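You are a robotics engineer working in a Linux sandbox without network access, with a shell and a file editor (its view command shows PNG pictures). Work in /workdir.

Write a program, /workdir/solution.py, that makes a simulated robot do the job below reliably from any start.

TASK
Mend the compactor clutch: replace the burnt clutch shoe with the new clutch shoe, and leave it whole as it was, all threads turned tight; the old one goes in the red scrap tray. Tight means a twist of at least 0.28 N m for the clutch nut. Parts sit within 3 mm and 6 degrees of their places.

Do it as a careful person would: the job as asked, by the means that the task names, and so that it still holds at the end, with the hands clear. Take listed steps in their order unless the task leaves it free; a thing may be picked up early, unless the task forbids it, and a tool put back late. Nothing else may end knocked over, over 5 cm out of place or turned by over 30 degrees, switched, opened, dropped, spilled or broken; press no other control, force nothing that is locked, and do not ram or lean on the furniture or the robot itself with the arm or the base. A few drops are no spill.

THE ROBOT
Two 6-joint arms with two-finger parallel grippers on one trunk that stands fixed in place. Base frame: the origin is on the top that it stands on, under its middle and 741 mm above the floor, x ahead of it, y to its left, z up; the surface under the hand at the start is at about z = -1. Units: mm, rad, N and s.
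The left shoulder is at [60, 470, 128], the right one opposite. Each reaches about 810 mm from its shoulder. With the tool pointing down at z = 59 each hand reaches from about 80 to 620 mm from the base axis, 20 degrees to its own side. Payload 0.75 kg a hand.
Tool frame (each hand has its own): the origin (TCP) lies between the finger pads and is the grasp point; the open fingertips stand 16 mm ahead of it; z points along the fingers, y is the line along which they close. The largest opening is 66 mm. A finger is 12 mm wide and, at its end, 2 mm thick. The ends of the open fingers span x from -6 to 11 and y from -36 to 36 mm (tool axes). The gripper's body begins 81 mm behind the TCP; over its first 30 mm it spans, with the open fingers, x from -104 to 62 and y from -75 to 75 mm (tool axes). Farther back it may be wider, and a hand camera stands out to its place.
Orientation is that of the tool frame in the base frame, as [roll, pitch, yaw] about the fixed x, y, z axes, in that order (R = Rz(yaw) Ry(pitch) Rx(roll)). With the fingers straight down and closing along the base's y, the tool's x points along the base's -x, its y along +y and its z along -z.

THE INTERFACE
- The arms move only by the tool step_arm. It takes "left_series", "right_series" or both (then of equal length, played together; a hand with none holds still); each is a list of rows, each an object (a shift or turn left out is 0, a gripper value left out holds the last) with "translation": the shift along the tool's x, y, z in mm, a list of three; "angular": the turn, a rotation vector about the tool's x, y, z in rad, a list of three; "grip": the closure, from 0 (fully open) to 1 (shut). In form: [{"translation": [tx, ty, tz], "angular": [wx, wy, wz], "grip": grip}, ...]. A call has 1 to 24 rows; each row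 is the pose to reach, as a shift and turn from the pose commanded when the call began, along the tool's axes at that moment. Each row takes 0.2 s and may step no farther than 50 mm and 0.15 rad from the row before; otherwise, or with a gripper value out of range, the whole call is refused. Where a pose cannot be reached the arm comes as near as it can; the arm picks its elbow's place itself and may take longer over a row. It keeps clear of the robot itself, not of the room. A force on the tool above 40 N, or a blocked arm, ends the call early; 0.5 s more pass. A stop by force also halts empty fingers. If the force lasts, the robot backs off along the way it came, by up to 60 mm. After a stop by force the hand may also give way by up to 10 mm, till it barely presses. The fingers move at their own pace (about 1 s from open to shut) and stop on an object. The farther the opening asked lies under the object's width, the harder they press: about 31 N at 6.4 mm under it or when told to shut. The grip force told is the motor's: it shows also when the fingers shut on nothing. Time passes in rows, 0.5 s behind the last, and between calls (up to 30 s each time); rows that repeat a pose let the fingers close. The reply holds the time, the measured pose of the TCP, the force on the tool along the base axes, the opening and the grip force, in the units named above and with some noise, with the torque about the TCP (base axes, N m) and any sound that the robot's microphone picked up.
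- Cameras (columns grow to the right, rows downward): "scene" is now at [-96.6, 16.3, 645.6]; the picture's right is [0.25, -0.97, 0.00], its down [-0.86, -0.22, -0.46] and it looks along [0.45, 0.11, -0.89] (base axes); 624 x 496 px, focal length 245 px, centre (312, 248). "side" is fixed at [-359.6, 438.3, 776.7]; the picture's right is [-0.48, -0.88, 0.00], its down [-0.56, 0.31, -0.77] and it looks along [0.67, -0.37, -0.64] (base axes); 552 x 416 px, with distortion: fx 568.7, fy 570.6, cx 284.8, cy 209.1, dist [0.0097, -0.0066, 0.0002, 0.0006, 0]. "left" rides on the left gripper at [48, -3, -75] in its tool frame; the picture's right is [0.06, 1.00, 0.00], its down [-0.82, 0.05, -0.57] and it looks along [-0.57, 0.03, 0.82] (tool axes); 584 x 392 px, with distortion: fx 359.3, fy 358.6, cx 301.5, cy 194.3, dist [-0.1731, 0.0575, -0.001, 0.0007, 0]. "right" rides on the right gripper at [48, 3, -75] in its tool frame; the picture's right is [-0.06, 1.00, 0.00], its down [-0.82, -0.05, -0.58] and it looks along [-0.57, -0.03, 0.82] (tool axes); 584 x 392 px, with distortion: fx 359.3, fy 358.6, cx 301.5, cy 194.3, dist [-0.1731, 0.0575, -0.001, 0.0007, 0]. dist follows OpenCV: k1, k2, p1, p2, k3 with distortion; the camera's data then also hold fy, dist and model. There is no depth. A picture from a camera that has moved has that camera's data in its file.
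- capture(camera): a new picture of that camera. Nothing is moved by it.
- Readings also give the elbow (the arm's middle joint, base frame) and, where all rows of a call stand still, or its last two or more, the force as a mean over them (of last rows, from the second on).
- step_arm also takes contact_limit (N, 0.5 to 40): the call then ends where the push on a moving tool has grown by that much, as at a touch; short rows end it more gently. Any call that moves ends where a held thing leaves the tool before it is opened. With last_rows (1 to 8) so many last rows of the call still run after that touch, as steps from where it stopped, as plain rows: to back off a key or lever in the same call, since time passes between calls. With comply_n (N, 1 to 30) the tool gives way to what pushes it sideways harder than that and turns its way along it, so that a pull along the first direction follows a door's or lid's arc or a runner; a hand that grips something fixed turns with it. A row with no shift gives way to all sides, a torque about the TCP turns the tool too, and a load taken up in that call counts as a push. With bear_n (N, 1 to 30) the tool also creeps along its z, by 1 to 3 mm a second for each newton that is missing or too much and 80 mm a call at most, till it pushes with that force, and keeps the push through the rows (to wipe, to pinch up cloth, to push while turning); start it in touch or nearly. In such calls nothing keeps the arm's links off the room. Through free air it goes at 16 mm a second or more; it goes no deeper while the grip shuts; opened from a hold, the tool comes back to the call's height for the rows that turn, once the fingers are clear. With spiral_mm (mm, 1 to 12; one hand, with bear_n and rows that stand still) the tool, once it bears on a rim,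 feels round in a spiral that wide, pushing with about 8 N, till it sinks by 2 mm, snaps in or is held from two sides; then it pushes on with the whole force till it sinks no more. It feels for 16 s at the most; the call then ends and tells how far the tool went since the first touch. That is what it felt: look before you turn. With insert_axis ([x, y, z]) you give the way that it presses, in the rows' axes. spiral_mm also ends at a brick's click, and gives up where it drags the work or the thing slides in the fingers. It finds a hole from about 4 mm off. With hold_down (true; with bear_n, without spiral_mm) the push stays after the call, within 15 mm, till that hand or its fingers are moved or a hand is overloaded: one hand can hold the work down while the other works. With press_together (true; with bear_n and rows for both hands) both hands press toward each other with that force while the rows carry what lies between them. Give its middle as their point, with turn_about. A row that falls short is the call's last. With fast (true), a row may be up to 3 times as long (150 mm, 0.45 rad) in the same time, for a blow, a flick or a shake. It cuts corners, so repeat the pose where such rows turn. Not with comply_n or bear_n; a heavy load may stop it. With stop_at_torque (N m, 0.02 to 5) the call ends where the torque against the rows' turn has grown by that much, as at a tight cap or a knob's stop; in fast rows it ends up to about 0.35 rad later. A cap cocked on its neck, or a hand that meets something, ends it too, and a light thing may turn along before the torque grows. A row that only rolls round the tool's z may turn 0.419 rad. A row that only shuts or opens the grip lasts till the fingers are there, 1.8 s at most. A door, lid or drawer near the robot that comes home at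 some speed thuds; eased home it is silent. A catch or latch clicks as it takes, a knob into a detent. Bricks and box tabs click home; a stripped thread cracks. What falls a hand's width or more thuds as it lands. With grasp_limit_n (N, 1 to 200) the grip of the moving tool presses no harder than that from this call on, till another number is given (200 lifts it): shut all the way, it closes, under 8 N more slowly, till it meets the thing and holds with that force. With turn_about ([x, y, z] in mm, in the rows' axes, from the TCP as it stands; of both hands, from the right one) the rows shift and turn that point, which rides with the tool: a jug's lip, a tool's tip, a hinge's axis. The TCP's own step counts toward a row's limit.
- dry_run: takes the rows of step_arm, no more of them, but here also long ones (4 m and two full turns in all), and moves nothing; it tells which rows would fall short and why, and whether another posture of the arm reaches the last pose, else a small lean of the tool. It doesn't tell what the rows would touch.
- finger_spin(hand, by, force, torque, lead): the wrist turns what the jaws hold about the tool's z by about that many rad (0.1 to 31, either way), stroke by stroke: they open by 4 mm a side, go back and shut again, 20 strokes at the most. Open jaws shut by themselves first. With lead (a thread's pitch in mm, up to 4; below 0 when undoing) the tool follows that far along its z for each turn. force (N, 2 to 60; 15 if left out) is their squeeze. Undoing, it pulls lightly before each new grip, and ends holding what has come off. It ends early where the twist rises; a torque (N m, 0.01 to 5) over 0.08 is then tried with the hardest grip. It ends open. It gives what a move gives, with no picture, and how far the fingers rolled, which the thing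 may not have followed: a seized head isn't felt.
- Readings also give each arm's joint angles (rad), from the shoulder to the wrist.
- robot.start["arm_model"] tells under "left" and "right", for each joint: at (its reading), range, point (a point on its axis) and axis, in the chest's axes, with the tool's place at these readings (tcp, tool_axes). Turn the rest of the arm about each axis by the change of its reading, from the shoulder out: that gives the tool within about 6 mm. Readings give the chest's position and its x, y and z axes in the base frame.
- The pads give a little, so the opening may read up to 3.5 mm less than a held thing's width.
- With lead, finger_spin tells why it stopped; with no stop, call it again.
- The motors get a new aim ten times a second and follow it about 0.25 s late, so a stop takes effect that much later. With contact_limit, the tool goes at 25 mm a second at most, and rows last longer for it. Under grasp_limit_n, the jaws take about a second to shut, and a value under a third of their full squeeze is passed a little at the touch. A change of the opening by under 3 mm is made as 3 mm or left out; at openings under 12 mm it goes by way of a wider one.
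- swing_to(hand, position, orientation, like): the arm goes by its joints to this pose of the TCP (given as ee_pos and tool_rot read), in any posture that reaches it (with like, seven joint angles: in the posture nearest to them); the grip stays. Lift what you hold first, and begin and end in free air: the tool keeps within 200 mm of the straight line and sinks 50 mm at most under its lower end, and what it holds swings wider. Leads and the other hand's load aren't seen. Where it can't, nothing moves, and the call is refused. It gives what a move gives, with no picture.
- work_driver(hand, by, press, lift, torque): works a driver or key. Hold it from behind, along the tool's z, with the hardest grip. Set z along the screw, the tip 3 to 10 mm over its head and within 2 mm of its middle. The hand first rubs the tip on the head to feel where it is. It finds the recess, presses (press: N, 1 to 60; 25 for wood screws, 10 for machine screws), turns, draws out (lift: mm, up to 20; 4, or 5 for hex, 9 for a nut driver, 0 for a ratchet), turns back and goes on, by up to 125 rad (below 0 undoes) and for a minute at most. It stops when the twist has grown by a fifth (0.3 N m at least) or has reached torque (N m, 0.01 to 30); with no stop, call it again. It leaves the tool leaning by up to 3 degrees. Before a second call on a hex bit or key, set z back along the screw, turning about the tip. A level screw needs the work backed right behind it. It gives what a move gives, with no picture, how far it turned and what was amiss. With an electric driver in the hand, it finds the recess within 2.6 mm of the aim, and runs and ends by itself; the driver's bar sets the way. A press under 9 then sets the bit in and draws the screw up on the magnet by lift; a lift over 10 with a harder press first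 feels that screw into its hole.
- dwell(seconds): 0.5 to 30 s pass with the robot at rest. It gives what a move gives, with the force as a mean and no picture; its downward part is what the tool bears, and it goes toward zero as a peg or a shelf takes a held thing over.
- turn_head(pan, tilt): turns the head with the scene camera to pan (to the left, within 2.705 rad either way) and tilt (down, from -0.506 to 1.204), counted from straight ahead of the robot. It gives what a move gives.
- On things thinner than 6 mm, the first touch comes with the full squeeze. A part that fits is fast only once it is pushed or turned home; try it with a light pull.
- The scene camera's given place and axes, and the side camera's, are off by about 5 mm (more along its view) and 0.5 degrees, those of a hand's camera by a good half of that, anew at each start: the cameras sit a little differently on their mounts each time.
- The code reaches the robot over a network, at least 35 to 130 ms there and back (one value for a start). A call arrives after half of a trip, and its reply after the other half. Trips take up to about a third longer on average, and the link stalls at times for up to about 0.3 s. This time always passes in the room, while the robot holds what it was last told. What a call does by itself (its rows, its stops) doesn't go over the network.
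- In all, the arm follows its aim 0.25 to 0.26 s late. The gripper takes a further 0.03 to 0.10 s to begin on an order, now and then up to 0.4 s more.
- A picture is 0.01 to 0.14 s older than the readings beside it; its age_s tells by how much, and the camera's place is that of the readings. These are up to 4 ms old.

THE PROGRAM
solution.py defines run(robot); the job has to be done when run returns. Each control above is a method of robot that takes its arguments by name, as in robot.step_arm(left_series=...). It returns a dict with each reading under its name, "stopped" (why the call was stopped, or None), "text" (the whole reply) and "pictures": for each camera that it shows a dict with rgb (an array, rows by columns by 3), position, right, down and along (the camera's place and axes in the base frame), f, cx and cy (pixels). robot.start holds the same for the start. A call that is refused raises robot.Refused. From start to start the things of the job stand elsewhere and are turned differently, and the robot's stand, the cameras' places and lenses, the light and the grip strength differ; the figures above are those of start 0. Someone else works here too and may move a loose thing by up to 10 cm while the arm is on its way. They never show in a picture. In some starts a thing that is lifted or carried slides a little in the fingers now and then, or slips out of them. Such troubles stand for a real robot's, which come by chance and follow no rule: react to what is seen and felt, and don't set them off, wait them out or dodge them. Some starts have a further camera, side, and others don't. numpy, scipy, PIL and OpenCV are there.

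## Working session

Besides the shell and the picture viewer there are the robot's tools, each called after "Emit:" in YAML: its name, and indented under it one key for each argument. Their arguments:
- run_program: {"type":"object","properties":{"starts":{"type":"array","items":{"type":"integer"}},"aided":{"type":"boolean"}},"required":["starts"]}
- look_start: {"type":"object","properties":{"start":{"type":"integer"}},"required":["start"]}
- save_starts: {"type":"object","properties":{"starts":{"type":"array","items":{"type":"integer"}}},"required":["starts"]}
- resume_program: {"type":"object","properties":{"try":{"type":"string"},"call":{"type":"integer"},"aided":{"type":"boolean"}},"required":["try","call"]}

Start 0 reads:
time: 0.0
left_ee_pos: [312.4, 166.2, 280.3]
left_tool_rot: [3.126, -0.012, 3.14]
left_contact_force: [-0.5, 0.5, 0.1]
left_torque: [-0.03, 0.01, 0.01]
left_finger_gap: 65.9
left_gripper_force: 0.0
left_joint angles: [0.878, 0.159, 0.0, 1.194, 0.0, 1.81, 0.876]
left_elbow: [128.2, 388.0, 415.0]
right_ee_pos: [280.9, -62.3, 279.5]
right_tool_rot: [-3.123, -0.012, -3.133]
right_contact_force: [-0.5, 0.8, -0.6]
right_torque: [0.04, -0.03, 0.03]
right_finger_gap: 65.9
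right_gripper_force: 0.1
right_joint angles: [1.073, 0.473, 0.0, 0.719, 0.002, 1.974, 1.065]
right_elbow: [150.1, -303.3, 367.9]
chest position: [-0.1, 0.1, 127.8]
chest axes: [[1.0, -0.0001, 0.0], [0.0001, 1.0, 0.0], [0.0, 0.0, 1.0]]
head pan, tilt: [0.25, 1.091]
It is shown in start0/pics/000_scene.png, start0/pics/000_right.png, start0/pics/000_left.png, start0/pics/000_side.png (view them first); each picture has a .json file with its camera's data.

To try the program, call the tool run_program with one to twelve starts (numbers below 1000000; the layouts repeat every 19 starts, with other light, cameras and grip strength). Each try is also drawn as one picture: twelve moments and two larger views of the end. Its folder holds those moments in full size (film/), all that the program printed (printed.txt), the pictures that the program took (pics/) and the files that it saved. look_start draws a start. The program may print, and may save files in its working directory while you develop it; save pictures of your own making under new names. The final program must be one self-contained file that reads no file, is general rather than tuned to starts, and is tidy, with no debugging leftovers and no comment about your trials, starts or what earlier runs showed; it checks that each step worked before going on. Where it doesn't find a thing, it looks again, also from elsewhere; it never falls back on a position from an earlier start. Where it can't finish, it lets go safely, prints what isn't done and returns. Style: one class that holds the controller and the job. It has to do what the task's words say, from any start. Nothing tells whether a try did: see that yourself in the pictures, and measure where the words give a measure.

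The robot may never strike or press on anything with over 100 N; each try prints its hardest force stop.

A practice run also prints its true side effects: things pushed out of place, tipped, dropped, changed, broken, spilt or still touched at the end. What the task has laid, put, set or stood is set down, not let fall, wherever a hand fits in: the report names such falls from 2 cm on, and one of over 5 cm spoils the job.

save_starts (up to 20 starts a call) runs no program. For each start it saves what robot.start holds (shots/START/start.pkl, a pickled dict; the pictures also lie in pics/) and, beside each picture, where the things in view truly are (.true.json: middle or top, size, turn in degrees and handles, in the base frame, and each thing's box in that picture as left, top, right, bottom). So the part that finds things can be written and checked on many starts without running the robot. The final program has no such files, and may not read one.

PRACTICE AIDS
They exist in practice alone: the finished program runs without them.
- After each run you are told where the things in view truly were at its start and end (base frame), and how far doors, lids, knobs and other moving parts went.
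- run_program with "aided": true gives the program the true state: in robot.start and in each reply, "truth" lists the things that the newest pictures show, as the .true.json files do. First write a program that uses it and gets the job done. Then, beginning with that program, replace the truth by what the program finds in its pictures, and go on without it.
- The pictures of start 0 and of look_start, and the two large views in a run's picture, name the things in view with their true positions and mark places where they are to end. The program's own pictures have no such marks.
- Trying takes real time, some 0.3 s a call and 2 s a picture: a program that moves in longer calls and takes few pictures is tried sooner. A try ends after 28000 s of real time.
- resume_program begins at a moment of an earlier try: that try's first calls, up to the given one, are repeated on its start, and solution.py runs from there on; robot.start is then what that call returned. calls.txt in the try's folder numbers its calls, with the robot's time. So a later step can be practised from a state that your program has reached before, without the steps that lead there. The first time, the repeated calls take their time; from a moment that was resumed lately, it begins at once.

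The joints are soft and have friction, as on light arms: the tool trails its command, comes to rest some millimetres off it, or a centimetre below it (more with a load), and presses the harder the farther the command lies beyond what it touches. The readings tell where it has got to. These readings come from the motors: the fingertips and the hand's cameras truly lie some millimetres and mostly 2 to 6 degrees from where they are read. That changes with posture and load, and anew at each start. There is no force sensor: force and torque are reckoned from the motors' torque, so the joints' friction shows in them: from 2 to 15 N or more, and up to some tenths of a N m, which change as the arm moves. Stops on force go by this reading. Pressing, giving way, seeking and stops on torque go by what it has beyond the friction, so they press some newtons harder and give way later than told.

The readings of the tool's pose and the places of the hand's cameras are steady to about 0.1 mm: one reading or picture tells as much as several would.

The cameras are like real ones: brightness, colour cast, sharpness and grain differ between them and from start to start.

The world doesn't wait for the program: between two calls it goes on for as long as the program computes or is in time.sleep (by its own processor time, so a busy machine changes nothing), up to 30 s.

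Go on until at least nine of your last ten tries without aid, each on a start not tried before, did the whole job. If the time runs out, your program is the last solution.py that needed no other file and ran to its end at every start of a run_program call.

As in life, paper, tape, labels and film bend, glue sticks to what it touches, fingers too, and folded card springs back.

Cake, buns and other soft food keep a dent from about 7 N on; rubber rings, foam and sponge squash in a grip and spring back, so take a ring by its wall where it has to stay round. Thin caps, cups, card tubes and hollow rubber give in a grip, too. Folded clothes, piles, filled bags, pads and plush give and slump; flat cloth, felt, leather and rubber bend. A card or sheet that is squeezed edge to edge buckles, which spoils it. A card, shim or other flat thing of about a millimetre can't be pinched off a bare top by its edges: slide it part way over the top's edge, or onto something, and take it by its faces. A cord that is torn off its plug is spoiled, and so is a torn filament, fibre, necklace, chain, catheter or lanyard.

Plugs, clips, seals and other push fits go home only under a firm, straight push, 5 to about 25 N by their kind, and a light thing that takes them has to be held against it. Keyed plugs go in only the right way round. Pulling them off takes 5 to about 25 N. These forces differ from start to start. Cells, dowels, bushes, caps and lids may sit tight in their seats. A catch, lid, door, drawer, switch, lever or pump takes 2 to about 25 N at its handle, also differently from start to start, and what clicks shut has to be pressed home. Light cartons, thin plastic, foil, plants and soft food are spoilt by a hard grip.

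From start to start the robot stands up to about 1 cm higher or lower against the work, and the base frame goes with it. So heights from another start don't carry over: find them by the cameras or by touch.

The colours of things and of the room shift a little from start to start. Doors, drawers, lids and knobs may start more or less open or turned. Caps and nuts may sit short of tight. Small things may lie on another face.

```bash
cd /workdir; ls -laR . | head -50; cat start0/pics/*.json; nproc; python3 -V; python3 -c "import cv2, scipy, numpy; print(cv2.__version__, scipy.__version__, numpy.__version__)"
```

```text
.:
total 16
drwxr-xr-x  4 agent agent 4096 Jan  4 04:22 .
drwxr-xr-x 22 root  root  4096 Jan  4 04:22 ..
drwxr-xr-x  2 agent agent 4096 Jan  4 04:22 pics
drwxr-xr-x  3 agent agent 4096 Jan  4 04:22 start0

./pics:
total 8
drwxr-xr-x 2 agent agent 4096 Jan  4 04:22 .
drwxr-xr-x 4 agent agent 4096 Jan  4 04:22 ..

./start0:
total 12
drwxr-xr-x 3 agent agent 4096 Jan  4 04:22 .
drwxr-xr-x 4 agent agent 4096 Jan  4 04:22 ..
drwxr-xr-x 2 agent agent 4096 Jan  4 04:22 pics

./start0/pics:
total 1396
drwxr-xr-x 2 agent agent   4096 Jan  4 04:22 .
drwxr-xr-x 3 agent agent   4096 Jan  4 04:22 ..
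-rw-r--r-- 1 agent agent    270 Jan  1  1970 000_left.json
-rw-r--r-- 1 agent agent 289323 Jan  1  1970 000_left.png
-rw-r--r-- 1 agent agent    274 Jan  1  1970 000_right.json
-rw-r--r-- 1 agent agent 295235 Jan  1  1970 000_right.png
-rw-r--r-- 1 agent agent    193 Jan  1  1970 000_scene.json
-rw-r--r-- 1 agent agent 472033 Jan  1  1970 000_scene.png
-rw-r--r-- 1 agent agent    275 Jan  1  1970 000_side.json
-rw-r--r-- 1 agent agent 339141 Jan  1  1970 000_side.png
{"position": [266.9, 163.0, 355.0], "right": [-0.056, 0.9983, 0.015], "down": [0.8244, 0.0379, 0.5648], "along": [0.5634, 0.0439, -0.825], "f": 359.3, "cx": 301.5, "cy": 194.3, "fy": 358.6, "dist": [-0.1731, 0.0575, -0.001, 0.0007, 0], "model": "radial", "age_s": 0.032}{"position": [235.0, -59.8, 354.2], "right": [0.0525, 0.9984, -0.0215], "down": [0.8238, -0.0312, 0.566], "along": [0.5645, -0.0474, -0.8241], "f": 359.3, "cx": 301.5, "cy": 194.3, "fy": 358.6, "dist": [-0.1731, 0.0575, -0.001, 0.0007, 0], "model": "radial", "age_s": 0.022}{"position": [-96.6, 16.3, 645.6], "right": [0.2477, -0.9688, 0.0], "down": [-0.859, -0.2196, -0.4625], "along": [0.4481, 0.1145, -0.8866], "f": 244.7, "cx": 312.0, "cy": 248.0, "age_s": 0.035}{"position": [-359.6, 438.3, 776.7], "right": [-0.4837, -0.8752, 0.0], "down": [-0.5586, 0.3087, -0.7698], "along": [0.6738, -0.3724, -0.6382], "f": 568.7, "cx": 284.8, "cy": 209.1, "fy": 570.6, "dist": [0.0097, -0.0066, 0.0002, 0.0006, 0], "model": "radial", "age_s": 0.064}2
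Python 3.13.15
4.12.0 1.16.1 2.3.5
```

View /workdir/start0/pics/000_scene.png

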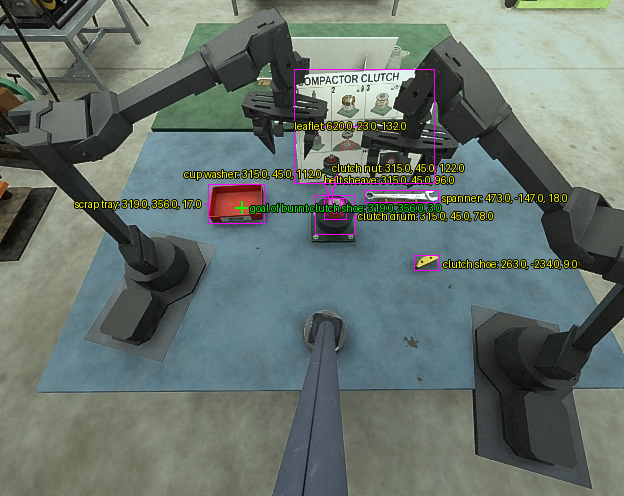

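View /workdir/start0/pics/000_right.png

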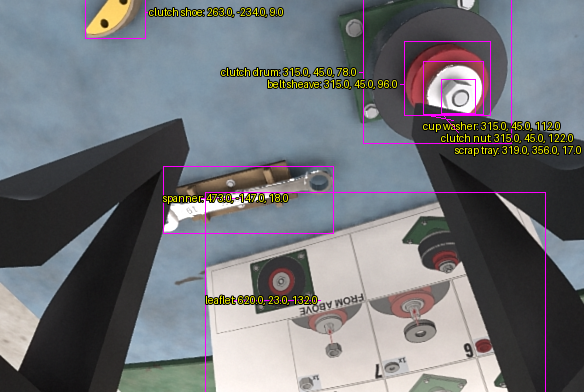

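View /workdir/start0/pics/000_left.png

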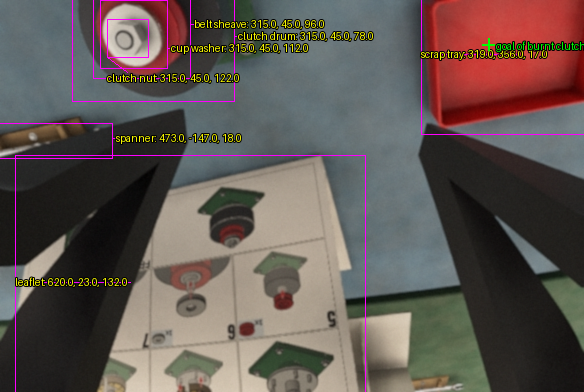

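View /workdir/start0/pics/000_side.png

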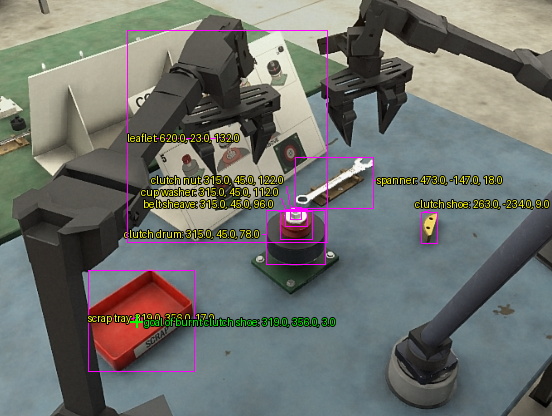

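Emit:
save_starts:
  starts: [0,1,2,3,4,5,6,7,8,9,10,11,12,13,14,15,16,17,18]

```text
shots/0: start.pkl, pics/000_scene.true.json, pics/000_right.true.json, pics/000_left.true.json, pics/000_side.true.json
shots/1: start.pkl, pics/000_scene.true.json, pics/000_right.true.json, pics/000_left.true.json, pics/000_side.true.json
shots/2: start.pkl, pics/000_scene.true.json, pics/000_right.true.json, pics/000_left.true.json, pics/000_side.true.json
shots/3: start.pkl, pics/000_scene.true.json, pics/000_right.true.json, pics/000_left.true.json, pics/000_side.true.json
shots/4: start.pkl, pics/000_scene.true.json, pics/000_right.true.json, pics/000_left.true.json, pics/000_side.true.json
shots/5: start.pkl, pics/000_scene.true.json, pics/000_right.true.json, pics/000_left.true.json, pics/000_side.true.json
shots/6: start.pkl, pics/000_scene.true.json, pics/000_right.true.json, pics/000_left.true.json, pics/000_side.true.json
shots/7: start.pkl, pics/000_scene.true.json, pics/000_right.true.json, pics/000_left.true.json, pics/000_side.true.json
shots/8: start.pkl, pics/000_scene.true.json, pics/000_right.true.json, pics/000_left.true.json, pics/000_side.true.json
shots/9: start.pkl, pics/000_scene.true.json, pics/000_right.true.json, pics/000_left.true.json, pics/000_side.true.json
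shots/10: start.pkl, pics/000_scene.true.json, pics/000_right.true.json, pics/000_left.true.json, pics/000_side.true.json
shots/11: start.pkl, pics/000_scene.true.json, pics/000_right.true.json, pics/000_left.true.json, pics/000_side.true.json
shots/12: start.pkl, pics/000_scene.true.json, pics/000_right.true.json, pics/000_left.true.json, pics/000_side.true.json
shots/13: start.pkl, pics/000_scene.true.json, pics/000_right.true.json, pics/000_left.true.json, pics/000_side.true.json
shots/14: start.pkl, pics/000_scene.true.json, pics/000_right.true.json, pics/000_left.true.json, pics/000_side.true.json
shots/15: start.pkl, pics/000_scene.true.json, pics/000_right.true.json, pics/000_left.true.json, pics/000_side.true.json
shots/16: start.pkl, pics/000_scene.true.json, pics/000_right.true.json, pics/000_left.true.json, pics/000_side.true.json
shots/17: start.pkl, pics/000_scene.true.json, pics/000_right.true.json, pics/000_left.true.json, pics/000_side.true.json
shots/18: start.pkl, pics/000_scene.true.json, pics/000_right.true.json, pics/000_left.true.json, pics/000_side.true.json
```

Emit:
look_start:
  start: 1

```text
time: 0.0
left_ee_pos: [278.5, 76.0, 270.4]
left_tool_rot: [3.121, -0.012, 3.134]
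left_contact_force: [-0.3, 0.3, -0.1]
left_torque: [0.02, -0.01, 0.01]
left_finger_gap: 65.9
left_gripper_force: 0.1
left_joint angles: [1.065, 0.387, 0.0, 0.892, 0.002, 1.888, 1.058]
left_elbow: [142.0, 322.9, 382.8]
right_ee_pos: [321.2, -145.2, 270.9]
right_tool_rot: [-3.124, -0.015, -3.136]
right_contact_force: [0.2, 0.8, 0.0]
right_torque: [0.0, 0.0, -0.02]
right_finger_gap: 65.9
right_gripper_force: 0.1
right_joint angles: [0.894, 0.237, 0.0, 1.115, 0.002, 1.812, 0.887]
right_elbow: [140.7, -370.1, 405.9]
chest position: [0.0, 0.1, 127.9]
chest axes: [[1.0, 0.0, 0.0], [0.0, 1.0, 0.0], [0.0, 0.0, 1.0]]
head pan, tilt: [0.023, 1.026]
pictures: runs/002_start1/pics/000_scene.png, runs/002_start1/pics/000_right.png, runs/002_start1/pics/000_left.png, runs/002_start1/pics/000_side.png
```

```bash
cd /workdir; cat shots/0/pics/000_scene.true.json; echo; python3 -c "
import pickle
d=pickle.load(open('shots/0/start.pkl','rb'))
for k,v in d.items():
    if k=='pictures':
        for c,p in v.items(): print(c,{a:(b if a!='rgb' else b.shape) for a,b in p.items()})
    else: print(k,repr(v))
"
```

```text
{"time_s": 0.0, "things": [{"name": "clutch shoe", "centre": [263.0, -234.0, 9.0], "size": [23.0, 77.0, 20.0], "yaw": 38.0, "tilt": 0, "foot_top_z": [-1.0, 19.0], "box": [414, 255, 439, 270]}, {"name": "clutch drum", "centre": [315.0, 45.0, 78.0], "size": [109.0, 109.0, 60.0], "yaw": -76.0, "tilt": 0, "foot_top_z": [48.0, 108.0], "box": [315, 195, 354, 234]}, {"name": "belt sheave", "centre": [315.0, 45.0, 96.0], "size": [58.0, 58.0, 22.0], "yaw": -76.0, "tilt": 0, "foot_top_z": [85.0, 107.0], "box": [324, 198, 346, 219]}, {"name": "cup washer", "centre": [315.0, 45.0, 112.0], "size": [40.0, 40.0, 8.0], "yaw": -76.0, "tilt": 0, "foot_top_z": [108.0, 116.0], "box": [328, 198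, 343, 212]}, {"name": "clutch nut", "centre": [315.0, 45.0, 122.0], "size": [19.0, 22.0, 10.0], "yaw": 52.0, "tilt": 0, "foot_top_z": [117.0, 126.0], "box": [332, 198, 340, 207]}, {"name": "red scrap tray", "top": [319.0, 356.0, 3.0], "size": [148.0, 108.0], "yaw": -72.0}, {"name": "scrap tray", "centre": [319.0, 356.0, 17.0], "size": [160.0, 120.0, 35.0], "yaw": -72.0, "tilt": 0, "foot_top_z": [-1.0, 34.0], "box": [208, 184, 264, 223]}, {"name": "spanner", "centre": [473.0, -147.0, 18.0], "size": [235.0, 44.0, 12.0], "yaw": -75.0, "tilt": 2, "foot_top_z": [11.0, 25.0], "handles": [[472.0, -148.0, 18.0]], "box": [364, 190, 438, 202]}, {"name": "leaflet", "centre": [620.0, 23.0, 132.0], "size": [420.0, 193.0, 265.0], "yaw": -70.0, "tilt": 0, "foot_top_z": [-1.0, 265.0], "box": [294, 69, 434, 183]}]}
stopped None
text 'time: 0.0\nleft_ee_pos: [312.4, 166.2, 280.3]\nleft_tool_rot: [3.126, -0.012, 3.14]\nleft_contact_force: [-0.5, 0.5, 0.1]\nleft_torque: [-0.03, 0.01, 0.01]\nleft_finger_gap: 65.9\nleft_gripper_force: 0.0\nleft_joint angles: [0.878, 0.159, 0.0, 1.194, 0.0, 1.81, 0.876]\nleft_elbow: [128.2, 388.0, 415.0]\nright_ee_pos: [280.9, -62.3, 279.5]\nright_tool_rot: [-3.123, -0.012, -3.133]\nright_contact_force: [-0.5, 0.8, -0.6]\nright_torque: [0.04, -0.03, 0.03]\nright_finger_gap: 65.9\nright_gripper_force: 0.1\nright_joint angles: [1.073, 0.473, 0.0, 0.719, 0.002, 1.974, 1.065]\nright_elbow: [150.1, -303.3, 367.9]\nchest position: [-0.1, 0.1, 127.8]\nchest axes: [[1.0, -0.0001, 0.0], [0.0001, 1.0, 0.0], [0.0, 0.0, 1.0]]\nhead pan, tilt: [0.25, 1.091]'
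time 0.0
left_ee_pos [312.4, 166.2, 280.3]
left_tool_rot [3.126, -0.012, 3.14]
left_contact_force [-0.5, 0.5, 0.1]
left_torque [-0.03, 0.01, 0.01]
left_finger_gap 65.9
left_gripper_force 0.0
left_joint angles [0.878, 0.159, 0.0, 1.194, 0.0, 1.81, 0.876]
left_elbow [128.2, 388.0, 415.0]
right_ee_pos [280.9, -62.3, 279.5]
right_tool_rot [-3.123, -0.012, -3.133]
right_contact_force [-0.5, 0.8, -0.6]
right_torque [0.04, -0.03, 0.03]
right_finger_gap 65.9
right_gripper_force 0.1
right_joint angles [1.073, 0.473, 0.0, 0.719, 0.002, 1.974, 1.065]
right_elbow [150.1, -303.3, 367.9]
chest position [-0.1, 0.1, 127.8]
chest axes [[1.0, -0.0001, 0.0], [0.0001, 1.0, 0.0], [0.0, 0.0, 1.0]]
head pan, tilt [0.25, 1.091]
scene {'position': array([-96.6,  16.3, 645.6]), 'right': array([ 0.2477, -0.9688,  0.    ]), 'down': array([-0.859 , -0.2196, -0.4625]), 'along': array([ 0.4481,  0.1145, -0.8866]), 'f': 244.7, 'cx': 312.0, 'cy': 248.0, 'age_s': 0.035, 'rgb': (496, 624, 3)}
right {'position': array([235. , -59.8, 354.2]), 'right': array([ 0.0525,  0.9984, -0.0215]), 'down': array([ 0.8238, -0.0312,  0.566 ]), 'along': array([ 0.5645, -0.0474, -0.8241]), 'f': 359.3, 'cx': 301.5, 'cy': 194.3, 'fy': 358.6, 'dist': array([-0.1731,  0.0575, -0.001 ,  0.0007,  0.    ]), 'model': 'radial', 'age_s': 0.022, 'rgb': (392, 584, 3)}
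left {'position': array([266.9, 163. , 355. ]), 'right': array([-0.056 ,  0.9983,  0.015 ]), 'down': array([0.8244, 0.0379, 0.5648]), 'along': array([ 0.5634,  0.0439, -0.825 ]), 'f': 359.3, 'cx': 301.5, 'cy': 194.3, 'fy': 358.6, 'dist': array([-0.1731,  0.0575, -0.001 ,  0.0007,  0.    ]), 'model': 'radial', 'age_s': 0.032, 'rgb': (392, 584, 3)}
side {'position': array([-359.6,  438.3,  776.7]), 'right': array([-0.4837, -0.8752,  0.    ]), 'down': array([-0.5586,  0.3087, -0.7698]), 'along': array([ 0.6738, -0.3724, -0.6382]), 'f': 568.7, 'cx': 284.8, 'cy': 209.1, 'fy': 570.6, 'dist': array([ 0.0097, -0.0066,  0.0002,  0.0006,  0.    ]), 'model': 'radial', 'age_s': 0.064, 'rgb': (416, 552, 3)}
arm_model {'left': {'at': [0.87808, 0.15813, 0.00017, 1.19415, 0.00017, 1.80956, 0.87581], 'range': [[-3.05433, 3.05433], [-1.81514, 1.22173], [0.0, 0.0], [0.03491, 3.10669], [-3.05433, 3.05433], [-1.8326, 2.19911], [-3.05433, 3.05433]], 'point': [[60.0, 470.0, -48.0], [60.0, 470.0, 0.0], [60.0, 470.0, 0.0], [127.7, 388.4, 286.9], [252.4, 238.2, 330.3], [314.8, 163.0, 352.0], [313.4, 164.7, 247.2]], 'axis': [[0.0, 0.0, -1.0], [0.7695, 0.6386, 0.0], [0.0, 0.0, 0.0], [0.7695, 0.6386, 0.0], [-0.6235, 0.7512, -0.2168], [0.7695, 0.6386, -0.0002], [0.013, -0.0155, 0.9998]], 'slides': [False, False, False, False, False, False, False], 'tcp': [312.2, 166.1, 152.2], 'tool_axes': [[-0.9999, 0.0015, 0.0123], [0.0017, 0.9999, 0.0154], [-0.0122, 0.0155, -0.9998]]}, 'right': {'at': [1.07408, 0.47246, 0.0, 0.71925, 0.00105, 1.97327, 1.0643], 'range': [[-3.05433, 3.05433], [-1.81514, 1.22173], [0.0, 0.0], [0.03491, 3.10669], [-3.05433, 3.05433], [-1.8326, 2.19911], [-3.05433, 3.05433]], 'point': [[60.0, -470.0, -48.0], [60.0, -470.0, 0.0], [60.0, -470.0, 0.0], [150.3, -303.4, 240.1], [238.8, -140.0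, 314.1], [283.1, -58.4, 351.1], [281.9, -60.4, 246.4]], 'axis': [[0.0, 0.0, 1.0], [-0.8792, 0.4765, 0.0], [0.0, 0.0, 0.0], [-0.8792, 0.4765, 0.0], [0.4427, 0.8167, 0.3702], [-0.8794, 0.4762, 0.001], [-0.012, -0.0199, -0.9997]], 'slides': [False, False, False, False, False, False, False], 'tcp': [280.8, -62.3, 151.4], 'tool_axes': [[-0.9999, -0.0093, 0.0114], [-0.0096, 0.9998, -0.0198], [-0.0112, -0.0199, -0.9997]]}}
```

```bash
cd /workdir; python3 -c "
import json,pickle
for s in range(19):
    d=pickle.load(open(f'shots/{s}/start.pkl','rb'))
    T={}
    for c in d['pictures']:
        try:
            t=json.load(open(f'shots/{s}/pics/000_{c}.true.json'))
        except Exception as e: print(e); continue
        for o in (t if isinstance(t,list) else t.get('things',t)):
            T[o['name']]=o
    print(s,list(d['pictures']))
    for n,o in T.items(): print('   ',{k:v for k,v in o.items() if k!='box'})
" | head -150
```

```text
0 ['scene', 'right', 'left', 'side']
    {'name': 'clutch shoe', 'centre': [263.0, -234.0, 9.0], 'size': [23.0, 77.0, 20.0], 'yaw': 38.0, 'tilt': 0, 'foot_top_z': [-1.0, 19.0]}
    {'name': 'clutch drum', 'centre': [315.0, 45.0, 78.0], 'size': [109.0, 109.0, 60.0], 'yaw': -76.0, 'tilt': 0, 'foot_top_z': [48.0, 108.0]}
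    {'name': 'belt sheave', 'centre': [315.0, 45.0, 96.0], 'size': [58.0, 58.0, 22.0], 'yaw': -76.0, 'tilt': 0, 'foot_top_z': [85.0, 107.0]}
    {'name': 'cup washer', 'centre': [315.0, 45.0, 112.0], 'size': [40.0, 40.0, 8.0], 'yaw': -76.0, 'tilt': 0, 'foot_top_z': [108.0, 116.0]}
    {'name': 'clutch nut', 'centre': [315.0, 45.0, 122.0], 'size': [19.0, 22.0, 10.0], 'yaw': 52.0, 'tilt': 0, 'foot_top_z': [117.0, 126.0]}
    {'name': 'red scrap tray', 'top': [319.0, 356.0, 3.0], 'size': [148.0, 108.0], 'yaw': -72.0}
    {'name': 'scrap tray', 'centre': [319.0, 356.0, 17.0], 'size': [160.0, 120.0, 35.0], 'yaw': -72.0, 'tilt': 0, 'foot_top_z': [-1.0, 34.0]}
    {'name': 'spanner', 'centre': [473.0, -147.0, 18.0], 'size': [235.0, 44.0, 12.0], 'yaw': -75.0, 'tilt': 2, 'foot_top_z': [11.0, 25.0], 'handles': [[472.0, -148.0, 18.0]]}
    {'name': 'leaflet', 'centre': [620.0, 23.0, 132.0], 'size': [420.0, 193.0, 265.0], 'yaw': -70.0, 'tilt': 0, 'foot_top_z': [-1.0, 265.0]}
1 ['scene', 'right', 'left', 'side']
    {'name': 'clutch shoe', 'centre': [252.0, 15.0, 0.0], 'size': [23.0, 77.0, 20.0], 'yaw': -62.0, 'tilt': 0, 'foot_top_z': [-10.0, 10.0]}
    {'name': 'clutch drum', 'centre': [325.0, -87.0, 69.0], 'size': [109.0, 109.0, 60.0], 'yaw': -75.0, 'tilt': 0, 'foot_top_z': [39.0, 99.0]}
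    {'name': 'belt sheave', 'centre': [325.0, -87.0, 87.0], 'size': [58.0, 58.0, 22.0], 'yaw': -75.0, 'tilt': 0, 'foot_top_z': [76.0, 98.0]}
    {'name': 'cup washer', 'centre': [325.0, -87.0, 103.0], 'size': [40.0, 40.0, 8.0], 'yaw': -75.0, 'tilt': 0, 'foot_top_z': [99.0, 107.0]}
    {'name': 'clutch nut', 'centre': [325.0, -87.0, 112.0], 'size': [19.0, 22.0, 10.0], 'yaw': -75.0, 'tilt': 0, 'foot_top_z': [107.0, 117.0]}
    {'name': 'red scrap tray', 'top': [325.0, 224.0, -6.0], 'size': [148.0, 108.0], 'yaw': -71.0}
    {'name': 'scrap tray', 'centre': [325.0, 224.0, 8.0], 'size': [160.0, 120.0, 35.0], 'yaw': -71.0, 'tilt': 0, 'foot_top_z': [-10.0, 25.0]}
    {'name': 'leaflet', 'centre': [591.0, -103.0, 123.0], 'size': [420.0, 193.0, 265.0], 'yaw': -77.0, 'tilt': 0, 'foot_top_z': [-10.0, 256.0]}
    {'name': 'spanner', 'centre': [485.0, -277.0, 9.0], 'size': [235.0, 44.0, 12.0], 'yaw': -75.0, 'tilt': 2, 'foot_top_z': [2.0, 16.0], 'handles': [[484.0, -278.0, 9.0]]}
2 ['scene', 'right', 'left', 'side']
    {'name': 'clutch shoe', 'centre': [421.0, 5.0, 8.0], 'size': [23.0, 77.0, 20.0], 'yaw': -23.0, 'tilt': 0, 'foot_top_z': [-2.0, 18.0]}
    {'name': 'clutch drum', 'centre': [372.0, -115.0, 77.0], 'size': [109.0, 109.0, 60.0], 'yaw': -80.0, 'tilt': 0, 'foot_top_z': [47.0, 107.0]}
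    {'name': 'belt sheave', 'centre': [372.0, -115.0, 95.0], 'size': [58.0, 58.0, 22.0], 'yaw': -80.0, 'tilt': 0, 'foot_top_z': [84.0, 106.0]}
    {'name': 'cup washer', 'centre': [372.0, -115.0, 111.0], 'size': [40.0, 40.0, 8.0], 'yaw': -80.0, 'tilt': 0, 'foot_top_z': [107.0, 115.0]}
    {'name': 'clutch nut', 'centre': [372.0, -115.0, 120.0], 'size': [19.0, 22.0, 10.0], 'yaw': -80.0, 'tilt': 0, 'foot_top_z': [115.0, 125.0]}
    {'name': 'red scrap tray', 'top': [399.0, 194.0, 2.0], 'size': [148.0, 108.0], 'yaw': -76.0}
    {'name': 'scrap tray', 'centre': [399.0, 194.0, 16.0], 'size': [160.0, 120.0, 35.0], 'yaw': -76.0, 'tilt': 0, 'foot_top_z': [-2.0, 33.0]}
    {'name': 'spanner', 'centre': [514.0, -319.0, 17.0], 'size': [235.0, 44.0, 12.0], 'yaw': -80.0, 'tilt': 2, 'foot_top_z': [10.0, 24.0], 'handles': [[513.0, -320.0, 17.0]]}
    {'name': 'leaflet', 'centre': [673.0, -85.0, 131.0], 'size': [420.0, 193.0, 265.0], 'yaw': -83.0, 'tilt': 0, 'foot_top_z': [-2.0, 263.0]}
3 ['scene', 'right', 'left', 'side']
    {'name': 'clutch shoe', 'centre': [236.0, -73.0, 9.0], 'size': [23.0, 77.0, 20.0], 'yaw': 154.0, 'tilt': 0, 'foot_top_z': [-1.0, 19.0]}
    {'name': 'clutch drum', 'centre': [336.0, -111.0, 78.0], 'size': [109.0, 109.0, 60.0], 'yaw': -93.0, 'tilt': 0, 'foot_top_z': [48.0, 108.0]}
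    {'name': 'belt sheave', 'centre': [336.0, -111.0, 96.0], 'size': [58.0, 58.0, 22.0], 'yaw': -93.0, 'tilt': 0, 'foot_top_z': [85.0, 107.0]}
    {'name': 'cup washer', 'centre': [336.0, -111.0, 112.0], 'size': [40.0, 40.0, 8.0], 'yaw': -93.0, 'tilt': 0, 'foot_top_z': [108.0, 116.0]}
    {'name': 'clutch nut', 'centre': [336.0, -111.0, 123.0], 'size': [19.0, 22.0, 10.0], 'yaw': 32.0, 'tilt': 0, 'foot_top_z': [119.0, 128.0]}
    {'name': 'red scrap tray', 'top': [432.0, 184.0, 3.0], 'size': [148.0, 108.0], 'yaw': -89.0}
    {'name': 'scrap tray', 'centre': [432.0, 184.0, 17.0], 'size': [160.0, 120.0, 35.0], 'yaw': -89.0, 'tilt': 0, 'foot_top_z': [-1.0, 34.0]}
    {'name': 'spanner', 'centre': [429.0, -342.0, 18.0], 'size': [235.0, 44.0, 12.0], 'yaw': -93.0, 'tilt': 2, 'foot_top_z': [12.0, 25.0], 'handles': [[428.0, -342.0, 18.0]]}
    {'name': 'leaflet', 'centre': [623.0, -250.0, 132.0], 'size': [420.0, 193.0, 265.0], 'yaw': -96.0, 'tilt': 0, 'foot_top_z': [-1.0, 265.0]}
4 ['scene', 'right', 'left', 'side']
    {'name': 'clutch shoe', 'centre': [10.0, -127.0, 3.0], 'size': [23.0, 77.0, 20.0], 'yaw': -130.0, 'tilt': 0, 'foot_top_z': [-7.0, 13.0]}
    {'name': 'clutch drum', 'centre': [295.0, -30.0, 72.0], 'size': [109.0, 109.0, 60.0], 'yaw': -103.0, 'tilt': 0, 'foot_top_z': [42.0, 102.0]}
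    {'name': 'belt sheave', 'centre': [295.0, -30.0, 90.0], 'size': [58.0, 58.0, 22.0], 'yaw': -103.0, 'tilt': 0, 'foot_top_z': [79.0, 101.0]}
    {'name': 'cup washer', 'centre': [295.0, -30.0, 106.0], 'size': [40.0, 40.0, 8.0], 'yaw': -103.0, 'tilt': 0, 'foot_top_z': [102.0, 110.0]}
    {'name': 'clutch nut', 'centre': [295.0, -30.0, 117.0], 'size': [19.0, 22.0, 10.0], 'yaw': 85.0, 'tilt': 0, 'foot_top_z': [112.0, 122.0]}
    {'name': 'red scrap tray', 'top': [441.0, 244.0, -3.0], 'size': [148.0, 108.0], 'yaw': -99.0}
    {'name': 'scrap tray', 'centre': [441.0, 244.0, 10.0], 'size': [160.0, 120.0, 35.0], 'yaw': -99.0, 'tilt': 0, 'foot_top_z': [-7.0, 28.0]}
    {'name': 'spanner', 'centre': [347.0, -273.0, 12.0], 'size': [235.0, 44.0, 12.0], 'yaw': -103.0, 'tilt': 2, 'foot_top_z': [5.0, 19.0], 'handles': [[346.0, -273.0, 12.0]]}
    {'name': 'leaflet', 'centre': [539.0, -158.0, 125.0], 'size': [420.0, 193.0, 265.0], 'yaw': -103.0, 'tilt': 0, 'foot_top_z': [-7.0, 258.0]}
5 ['scene', 'right', 'left', 'side']
    {'name': 'clutch shoe', 'centre': [462.0, 39.0, 9.0], 'size': [23.0, 77.0, 20.0], 'yaw': 75.0, 'tilt': 0, 'foot_top_z': [-1.0, 19.0]}
    {'name': 'clutch drum', 'centre': [361.0, -63.0, 78.0], 'size': [109.0, 109.0, 60.0], 'yaw': -88.0, 'tilt': 0, 'foot_top_z': [48.0, 108.0]}
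    {'name': 'belt sheave', 'centre': [361.0, -63.0, 96.0], 'size': [58.0, 58.0, 22.0], 'yaw': -88.0, 'tilt': 0, 'foot_top_z': [85.0, 107.0]}
    {'name': 'cup washer', 'centre': [361.0, -63.0, 112.0], 'size': [40.0, 40.0, 8.0], 'yaw': -88.0, 'tilt': 0, 'foot_top_z': [108.0, 116.0]}
    {'name': 'clutch nut', 'centre': [361.0, -63.0, 123.0], 'size': [19.0, 22.0, 10.0], 'yaw': 106.0, 'tilt': 0, 'foot_top_z': [119.0, 128.0]}
    {'name': 'red scrap tray', 'top': [431.0, 239.0, 3.0], 'size': [148.0, 108.0], 'yaw': -84.0}
    {'name': 'spanner', 'centre': [473.0, -284.0, 18.0], 'size': [235.0, 44.0, 12.0], 'yaw': -88.0, 'tilt': 2, 'foot_top_z': [11.0, 25.0], 'handles': [[472.0, -285.0, 18.0]]}
    {'name': 'scrap tray', 'centre': [431.0, 239.0, 16.0], 'size': [160.0, 120.0, 35.0], 'yaw': -84.0, 'tilt': 0, 'foot_top_z': [-1.0, 34.0]}
    {'name': 'leaflet', 'centre': [644.0, -123.0, 132.0], 'size': [420.0, 193.0, 265.0], 'yaw': -93.0, 'tilt': 0, 'foot_top_z': [-1.0, 264.0]}
6 ['scene', 'right', 'left', 'side']
    {'name': 'clutch shoe', 'centre': [210.0, -254.0, 1.0], 'size': [23.0, 77.0, 20.0], 'yaw': -20.0, 'tilt': 0, 'foot_top_z': [-9.0, 11.0]}
    {'name': 'clutch drum', 'centre': [266.0, -21.0, 70.0], 'size': [109.0, 109.0, 60.0], 'yaw': -78.0, 'tilt': 0, 'foot_top_z': [40.0, 100.0]}
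    {'name': 'belt sheave', 'centre': [266.0, -21.0, 88.0], 'size': [58.0, 58.0, 22.0], 'yaw': -78.0, 'tilt': 0, 'foot_top_z': [77.0, 99.0]}
    {'name': 'cup washer', 'centre': [266.0, -21.0, 104.0], 'size': [40.0, 40.0, 8.0], 'yaw': -78.0, 'tilt': 0, 'foot_top_z': [100.0, 108.0]}
    {'name': 'clutch nut', 'centre': [266.0, -21.0, 116.0], 'size': [19.0, 22.0, 10.0], 'yaw': -133.0, 'tilt': 0, 'foot_top_z': [111.0, 121.0]}
    {'name': 'red scrap tray', 'top': [279.0, 290.0, -5.0], 'size': [148.0, 108.0], 'yaw': -74.0}
    {'name': 'spanner', 'centre': [417.0, -218.0, 10.0], 'size': [235.0, 44.0, 12.0], 'yaw': -77.0, 'tilt': 2, 'foot_top_z': [3.0, 17.0], 'handles': [[416.0, -219.0, 10.0]]}
    {'name': 'leaflet', 'centre': [560.0, -9.0, 123.0], 'size': [420.0, 193.0, 265.0], 'yaw': -73.0, 'tilt': 0, 'foot_top_z': [-9.0, 256.0]}
    {'name': 'scrap tray', 'centre': [279.0, 290.0, 8.0], 'size': [160.0, 120.0, 35.0], 'yaw': -74.0, 'tilt': 0, 'foot_top_z': [-9.0, 26.0]}
7 ['scene', 'right', 'left', 'side']
    {'name': 'clutch shoe', 'centre': [167.0, -228.0, 3.0], 'size': [23.0, 77.0, 20.0], 'yaw': -109.0, 'tilt': 0, 'foot_top_z': [-7.0, 13.0]}
    {'name': 'clutch drum', 'centre': [251.0, -79.0, 72.0], 'size': [109.0, 109.0, 60.0], 'yaw': -102.0, 'tilt': 0, 'foot_top_z': [42.0, 102.0]}
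    {'name': 'belt sheave', 'centre': [251.0, -79.0, 90.0], 'size': [58.0, 58.0, 22.0], 'yaw': -102.0, 'tilt': 0, 'foot_top_z': [79.0, 101.0]}
    {'name': 'cup washer', 'centre': [251.0, -79.0, 106.0], 'size': [40.0, 40.0, 8.0], 'yaw': -102.0, 'tilt': 0, 'foot_top_z': [102.0, 110.0]}
    {'name': 'clutch nut', 'centre': [251.0, -79.0, 118.0], 'size': [19.0, 22.0, 10.0], 'yaw': 163.0, 'tilt': 0, 'foot_top_z': [113.0, 123.0]}
    {'name': 'red scrap tray', 'top': [389.0, 199.0, -3.0], 'size': [148.0, 108.0], 'yaw': -98.0}
    {'name': 'leaflet', 'centre': [526.0, -191.0, 126.0], 'size': [420.0, 193.0, 265.0], 'yaw': -102.0, 'tilt': 0, 'foot_top_z': [-7.0, 259.0]}
    {'name': 'spanner', 'centre': [309.0, -320.0, 12.0], 'size': [235.0, 44.0, 12.0], 'yaw': -101.0, 'tilt': 2, 'foot_top_z': [6.0, 19.0], 'handles': [[308.0, -321.0, 12.0]]}
    {'name': 'scrap tray', 'centre': [389.0, 199.0, 11.0], 'size': [160.0, 120.0, 35.0], 'yaw': -98.0, 'tilt': 0, 'foot_top_z': [-7.0, 28.0]}
8 ['scene', 'right', 'left', 'side']
    {'name': 'clutch shoe', 'centre': [52.0, -192.0, 5.0], 'size': [23.0, 77.0, 20.0], 'yaw': 58.0, 'tilt': 0, 'foot_top_z': [-5.0, 15.0]}
    {'name': 'clutch drum', 'centre': [274.0, -63.0, 74.0], 'size': [109.0, 109.0, 60.0], 'yaw': -104.0, 'tilt': 0, 'foot_top_z': [44.0, 104.0]}
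    {'name': 'belt sheave', 'centre': [274.0, -63.0, 92.0], 'size': [58.0, 58.0, 22.0], 'yaw': -104.0, 'tilt': 0, 'foot_top_z': [81.0, 103.0]}
    {'name': 'cup washer', 'centre': [274.0, -63.0, 108.0], 'size': [40.0, 40.0, 8.0], 'yaw': -104.0, 'tilt': 0, 'foot_top_z': [104.0, 112.0]}
    {'name': 'clutch nut', 'centre': [274.0, -63.0, 117.0], 'size': [19.0, 22.0, 10.0], 'yaw': -104.0, 'tilt': 0, 'foot_top_z': [112.0, 122.0]}
    {'name': 'red scrap tray', 'top': [426.0, 207.0, -1.0], 'size': [148.0, 108.0], 'yaw': -100.0}
    {'name': 'leaflet', 'centre': [527.0, -230.0, 128.0], 'size': [420.0, 193.0, 265.0], 'yaw': -107.0, 'tilt': 0, 'foot_top_z': [-5.0, 260.0]}
    {'name': 'spanner', 'centre': [320.0, -307.0, 14.0], 'size': [235.0, 44.0, 12.0], 'yaw': -104.0, 'tilt': 2, 'foot_top_z': [7.0, 21.0], 'handles': [[319.0, -308.0, 14.0]]}
    {'name': 'scrap tray', 'centre': [426.0, 207.0, 13.0], 'size': [160.0, 120.0, 35.0], 'yaw': -100.0, 'tilt': 0, 'foot_top_z': [-5.0, 30.0]}
9 ['scene', 'right', 'left', 'side']
    {'name': 'clutch shoe', 'centre': [256.0, -199.0, 0.0], 'size': [23.0, 77.0, 20.0], 'yaw': 50.0, 'tilt': 0, 'foot_top_z': [-10.0, 10.0]}
    {'name': 'clutch drum', 'centre': [242.0, -60.0, 69.0], 'size': [109.0, 109.0, 60.0], 'yaw': -89.0, 'tilt': 0, 'foot_top_z': [39.0, 99.0]}
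    {'name': 'belt sheave', 'centre': [242.0, -60.0, 87.0], 'size': [58.0, 58.0, 22.0], 'yaw': -89.0, 'tilt': 0, 'foot_top_z': [76.0, 98.0]}
    {'name': 'cup washer', 'centre': [242.0, -60.0, 103.0], 'size': [40.0, 40.0, 8.0], 'yaw': -89.0, 'tilt': 0, 'foot_top_z': [99.0, 107.0]}
    {'name': 'clutch nut', 'centre': [242.0, -60.0, 114.0], 'size': [19.0, 22.0, 10.0], 'yaw': -22.0, 'tilt': 0, 'foot_top_z': [109.0, 119.0]}
    {'name': 'red scrap tray', 'top': [316.0, 241.0, -6.0], 'size': [148.0, 108.0], 'yaw': -85.0}
    {'name': 'spanner', 'centre': [351.0, -283.0, 9.0], 'size': [235.0, 44.0, 12.0], 'yaw': -89.0, 'tilt': 2, 'foot_top_z': [2.0, 16.0], 'handles': [[350.0, -284.0, 9.0]]}
    {'name': 'scrap tray', 'centre': [316.0, 241.0, 8.0], 'size': [160.0, 120.0, 35.0], 'yaw': -85.0, 'tilt': 0, 'foot_top_z': [-10.0, 25.0]}
    {'name': 'leaflet', 'centre': [557.0, -75.0, 123.0], 'size': [420.0, 193.0, 265.0], 'yaw': -86.0, 'tilt': 0, 'foot_top_z': [-10.0, 255.0]}
10 ['scene', 'right', 'left', 'side']
    {'name': 'clutch shoe', 'centre': [197.0, -382.0, 9.0], 'size': [23.0, 77.0, 20.0], 'yaw': 133.0, 'tilt': 0, 'foot_top_z': [-1.0, 19.0]}
    {'name': 'clutch drum', 'centre': [270.0, -142.0, 78.0], 'size': [109.0, 109.0, 60.0], 'yaw': -103.0, 'tilt': 0, 'foot_top_z': [48.0, 108.0]}
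    {'name': 'belt sheave', 'centre': [270.0, -142.0, 96.0], 'size': [58.0, 58.0, 22.0], 'yaw': -103.0, 'tilt': 0, 'foot_top_z': [85.0, 107.0]}
    {'name': 'cup washer', 'centre': [270.0, -142.0, 112.0], 'size': [40.0, 40.0, 8.0], 'yaw': -103.0, 'tilt': 0, 'foot_top_z': [108.0, 116.0]}
    {'name': 'clutch nut', 'centre': [270.0, -142.0, 121.0], 'size': [19.0, 22.0, 10.0], 'yaw': -103.0, 'tilt': 0, 'foot_top_z': [116.0, 125.0]}
    {'name': 'red scrap tray', 'top': [414.0, 133.0, 3.0], 'size': [148.0, 108.0], 'yaw': -99.0}
    {'name': 'spanner', 'centre': [323.0, -385.0, 18.0], 'size': [235.0, 44.0, 12.0], 'yaw': -102.0, 'tilt': 2, 'foot_top_z': [11.0, 25.0], 'handles': [[322.0, -386.0, 18.0]]}
    {'name': 'leaflet', 'centre': [576.0, -155.0, 131.0], 'size': [420.0, 193.0, 265.0], 'yaw': -105.0, 'tilt': 0, 'foot_top_z': [-1.0, 264.0]}
11 ['scene', 'right', 'left', 'side']
    {'name': 'clutch shoe', 'centre': [354.0, -232.0, 0.0], 'size': [23.0, 77.0, 20.0], 'yaw': 166.0, 'tilt': 0, 'foot_top_z': [-10.0, 10.0]}
    {'name': 'clutch drum', 'centre': [310.0, -66.0, 69.0], 'size': [109.0, 109.0, 60.0], 'yaw': -89.0, 'tilt': 0, 'foot_top_z': [39.0, 99.0]}
    {'name': 'belt sheave', 'centre': [310.0, -66.0, 87.0], 'size': [58.0, 58.0, 22.0], 'yaw': -89.0, 'tilt': 0, 'foot_top_z': [76.0, 98.0]}
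    {'name': 'cup washer', 'centre': [310.0, -66.0, 103.0], 'size': [40.0, 40.0, 8.0], 'yaw': -89.0, 'tilt': 0, 'foot_top_z': [99.0, 107.0]}
    {'name': 'clutch nut', 'centre': [310.0, -66.0, 115.0], 'size': [19.0, 22.0, 10.0], 'yaw': -139.0, 'tilt': 0, 'foot_top_z': [110.0, 120.0]}
    {'name': 'red scrap tray', 'top': [382.0, 236.0, -6.0], 'size': [148.0, 108.0], 'yaw': -85.0}
    {'name': 'spanner', 'centre': [420.0, -288.0, 9.0], 'size': [235.0, 44.0, 12.0], 'yaw': -88.0, 'tilt': 2, 'foot_top_z': [2.0, 16.0], 'handles': [[420.0, -289.0, 9.0]]}
    {'name': 'scrap tray', 'centre': [382.0, 236.0, 8.0], 'size': [160.0, 120.0, 35.0], 'yaw': -85.0, 'tilt': 0, 'foot_top_z': [-10.0, 25.0]}
    {'name': 'leaflet', 'centre': [606.0, 15.0, 123.0], 'size': [420.0, 193.0, 265.0], 'yaw': -88.0, 'tilt': 0, 'foot_top_z': [-10.0, 256.0]}
12 ['scene', 'right', 'left', 'side']
    {'name': 'clutch shoe', 'centre': [134.0, -227.0, 4.0], 'size': [23.0, 77.0, 20.0], 'yaw': 48.0, 'tilt': 0, 'foot_top_z': [-6.0, 14.0]}
    {'name': 'clutch drum', 'centre': [267.0, -47.0, 73.0], 'size': [109.0, 109.0, 60.0], 'yaw': -105.0, 'tilt': 0, 'foot_top_z': [43.0, 103.0]}
    {'name': 'belt sheave', 'centre': [267.0, -47.0, 91.0], 'size': [58.0, 58.0, 22.0], 'yaw': -105.0, 'tilt': 0, 'foot_top_z': [80.0, 102.0]}
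    {'name': 'cup washer', 'centre': [267.0, -47.0, 107.0], 'size': [40.0, 40.0, 8.0], 'yaw': -105.0, 'tilt': 0, 'foot_top_z': [103.0, 111.0]}
    {'name': 'clutch nut', 'centre': [267.0, -47.0, 116.0], 'size': [19.0, 22.0, 10.0], 'yaw': -105.0, 'tilt': 0, 'foot_top_z': [111.0, 120.0]}
    {'name': 'red scrap tray', 'top': [420.0, 222.0, -2.0], 'size': [148.0, 108.0], 'yaw': -101.0}
    {'name': 'leaflet', 'centre': [488.0, -207.0, 127.0], 'size': [420.0, 193.0, 265.0], 'yaw': -100.0, 'tilt': 0, 'foot_top_z': [-6.0, 259.0]}
    {'name': 'spanner', 'centre': [311.0, -292.0, 13.0], 'size': [235.0, 44.0, 12.0], 'yaw': -104.0, 'tilt': 2, 'foot_top_z': [6.0, 20.0], 'handles': [[309.0, -292.0, 13.0]]}
    {'name': 'scrap tray', 'centre': [420.0, 222.0, 11.0], 'size': [160.0, 120.0, 35.0], 'yaw': -101.0, 'tilt': 0, 'foot_top_z': [-6.0, 29.0]}
13 ['scene', 'right', 'left', 'side']
    {'name': 'clutch shoe', 'centre': [98.0, -293.0, 3.0], 'size': [23.0, 77.0, 20.0], 'yaw': -113.0, 'tilt': 0, 'foot_top_z': [-7.0, 13.0]}
    {'name': 'clutch drum', 'centre': [309.0, -154.0, 72.0], 'size': [109.0, 109.0, 60.0], 'yaw': -92.0, 'tilt': 0, 'foot_top_z': [42.0, 102.0]}
    {'name': 'belt sheave', 'centre': [309.0, -154.0, 90.0], 'size': [58.0, 58.0, 22.0], 'yaw': -92.0, 'tilt': 0, 'foot_top_z': [79.0, 101.0]}
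    {'name': 'cup washer', 'centre': [309.0, -154.0, 106.0], 'size': [40.0, 40.0, 8.0], 'yaw': -92.0, 'tilt': 0, 'foot_top_z': [102.0, 110.0]}
    {'name': 'clutch nut', 'centre': [309.0, -154.0, 115.0], 'size': [19.0, 22.0, 10.0], 'yaw': -92.0, 'tilt': 0, 'foot_top_z': [110.0, 120.0]}
    {'name': 'red scrap tray', 'top': [398.0, 144.0, -3.0], 'size': [148.0, 108.0], 'yaw': -88.0}
    {'name': 'spanner', 'centre': [408.0, -382.0, 12.0], 'size': [235.0, 44.0, 12.0], 'yaw': -91.0, 'tilt': 2, 'foot_top_z': [5.0, 19.0], 'handles': [[407.0, -382.0, 12.0]]}
    {'name': 'leaflet', 'centre': [598.0, -102.0, 126.0], 'size': [420.0, 193.0, 265.0], 'yaw': -89.0, 'tilt': 0, 'foot_top_z': [-7.0, 259.0]}
    {'name': 'scrap tray', 'centre': [398.0, 144.0, 11.0], 'size': [160.0, 120.0, 35.0], 'yaw': -88.0, 'tilt': 0, 'foot_top_z': [-7.0, 28.0]}
14 ['scene', 'right', 'left', 'side']
    {'name': 'clutch shoe', 'centre': [95.0, 37.0, 4.0], 'size': [23.0, 77.0, 20.0], 'yaw': -110.0, 'tilt': 0, 'foot_top_z': [-6.0, 14.0]}
    {'name': 'clutch drum', 'centre': [252.0, 99.0, 73.0], 'size': [109.0, 109.0, 60.0], 'yaw': -75.0, 'tilt': 0, 'foot_top_z': [43.0, 103.0]}
    {'name': 'belt sheave', 'centre': [252.0, 99.0, 91.0], 'size': [58.0, 58.0, 22.0], 'yaw': -75.0, 'tilt': 0, 'foot_top_z': [80.0, 102.0]}
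    {'name': 'cup washer', 'centre': [252.0, 99.0, 107.0], 'size': [40.0, 40.0, 8.0], 'yaw': -75.0, 'tilt': 0, 'foot_top_z': [103.0, 111.0]}
    {'name': 'clutch nut', 'centre': [252.0, 99.0, 116.0], 'size': [19.0, 22.0, 10.0], 'yaw': -75.0, 'tilt': 0, 'foot_top_z': [111.0, 120.0]}
    {'name': 'red scrap tray', 'top': [254.0, 410.0, -2.0], 'size': [148.0, 108.0], 'yaw': -71.0}
    {'name': 'scrap tray', 'centre': [254.0, 410.0, 11.0], 'size': [160.0, 120.0, 35.0], 'yaw': -71.0, 'tilt': 0, 'foot_top_z': [-6.0, 29.0]}
    {'name': 'leaflet', 'centre': [533.0, 162.0, 127.0], 'size': [420.0, 193.0, 265.0], 'yaw': -76.0, 'tilt': 0, 'foot_top_z': [-6.0, 259.0]}
15 ['scene', 'right', 'left', 'side']
    {'name': 'clutch shoe', 'centre': [342.0, 54.0, 9.0], 'size': [23.0, 77.0, 20.0], 'yaw': 109.0, 'tilt': 0, 'foot_top_z': [-1.0, 19.0]}
```

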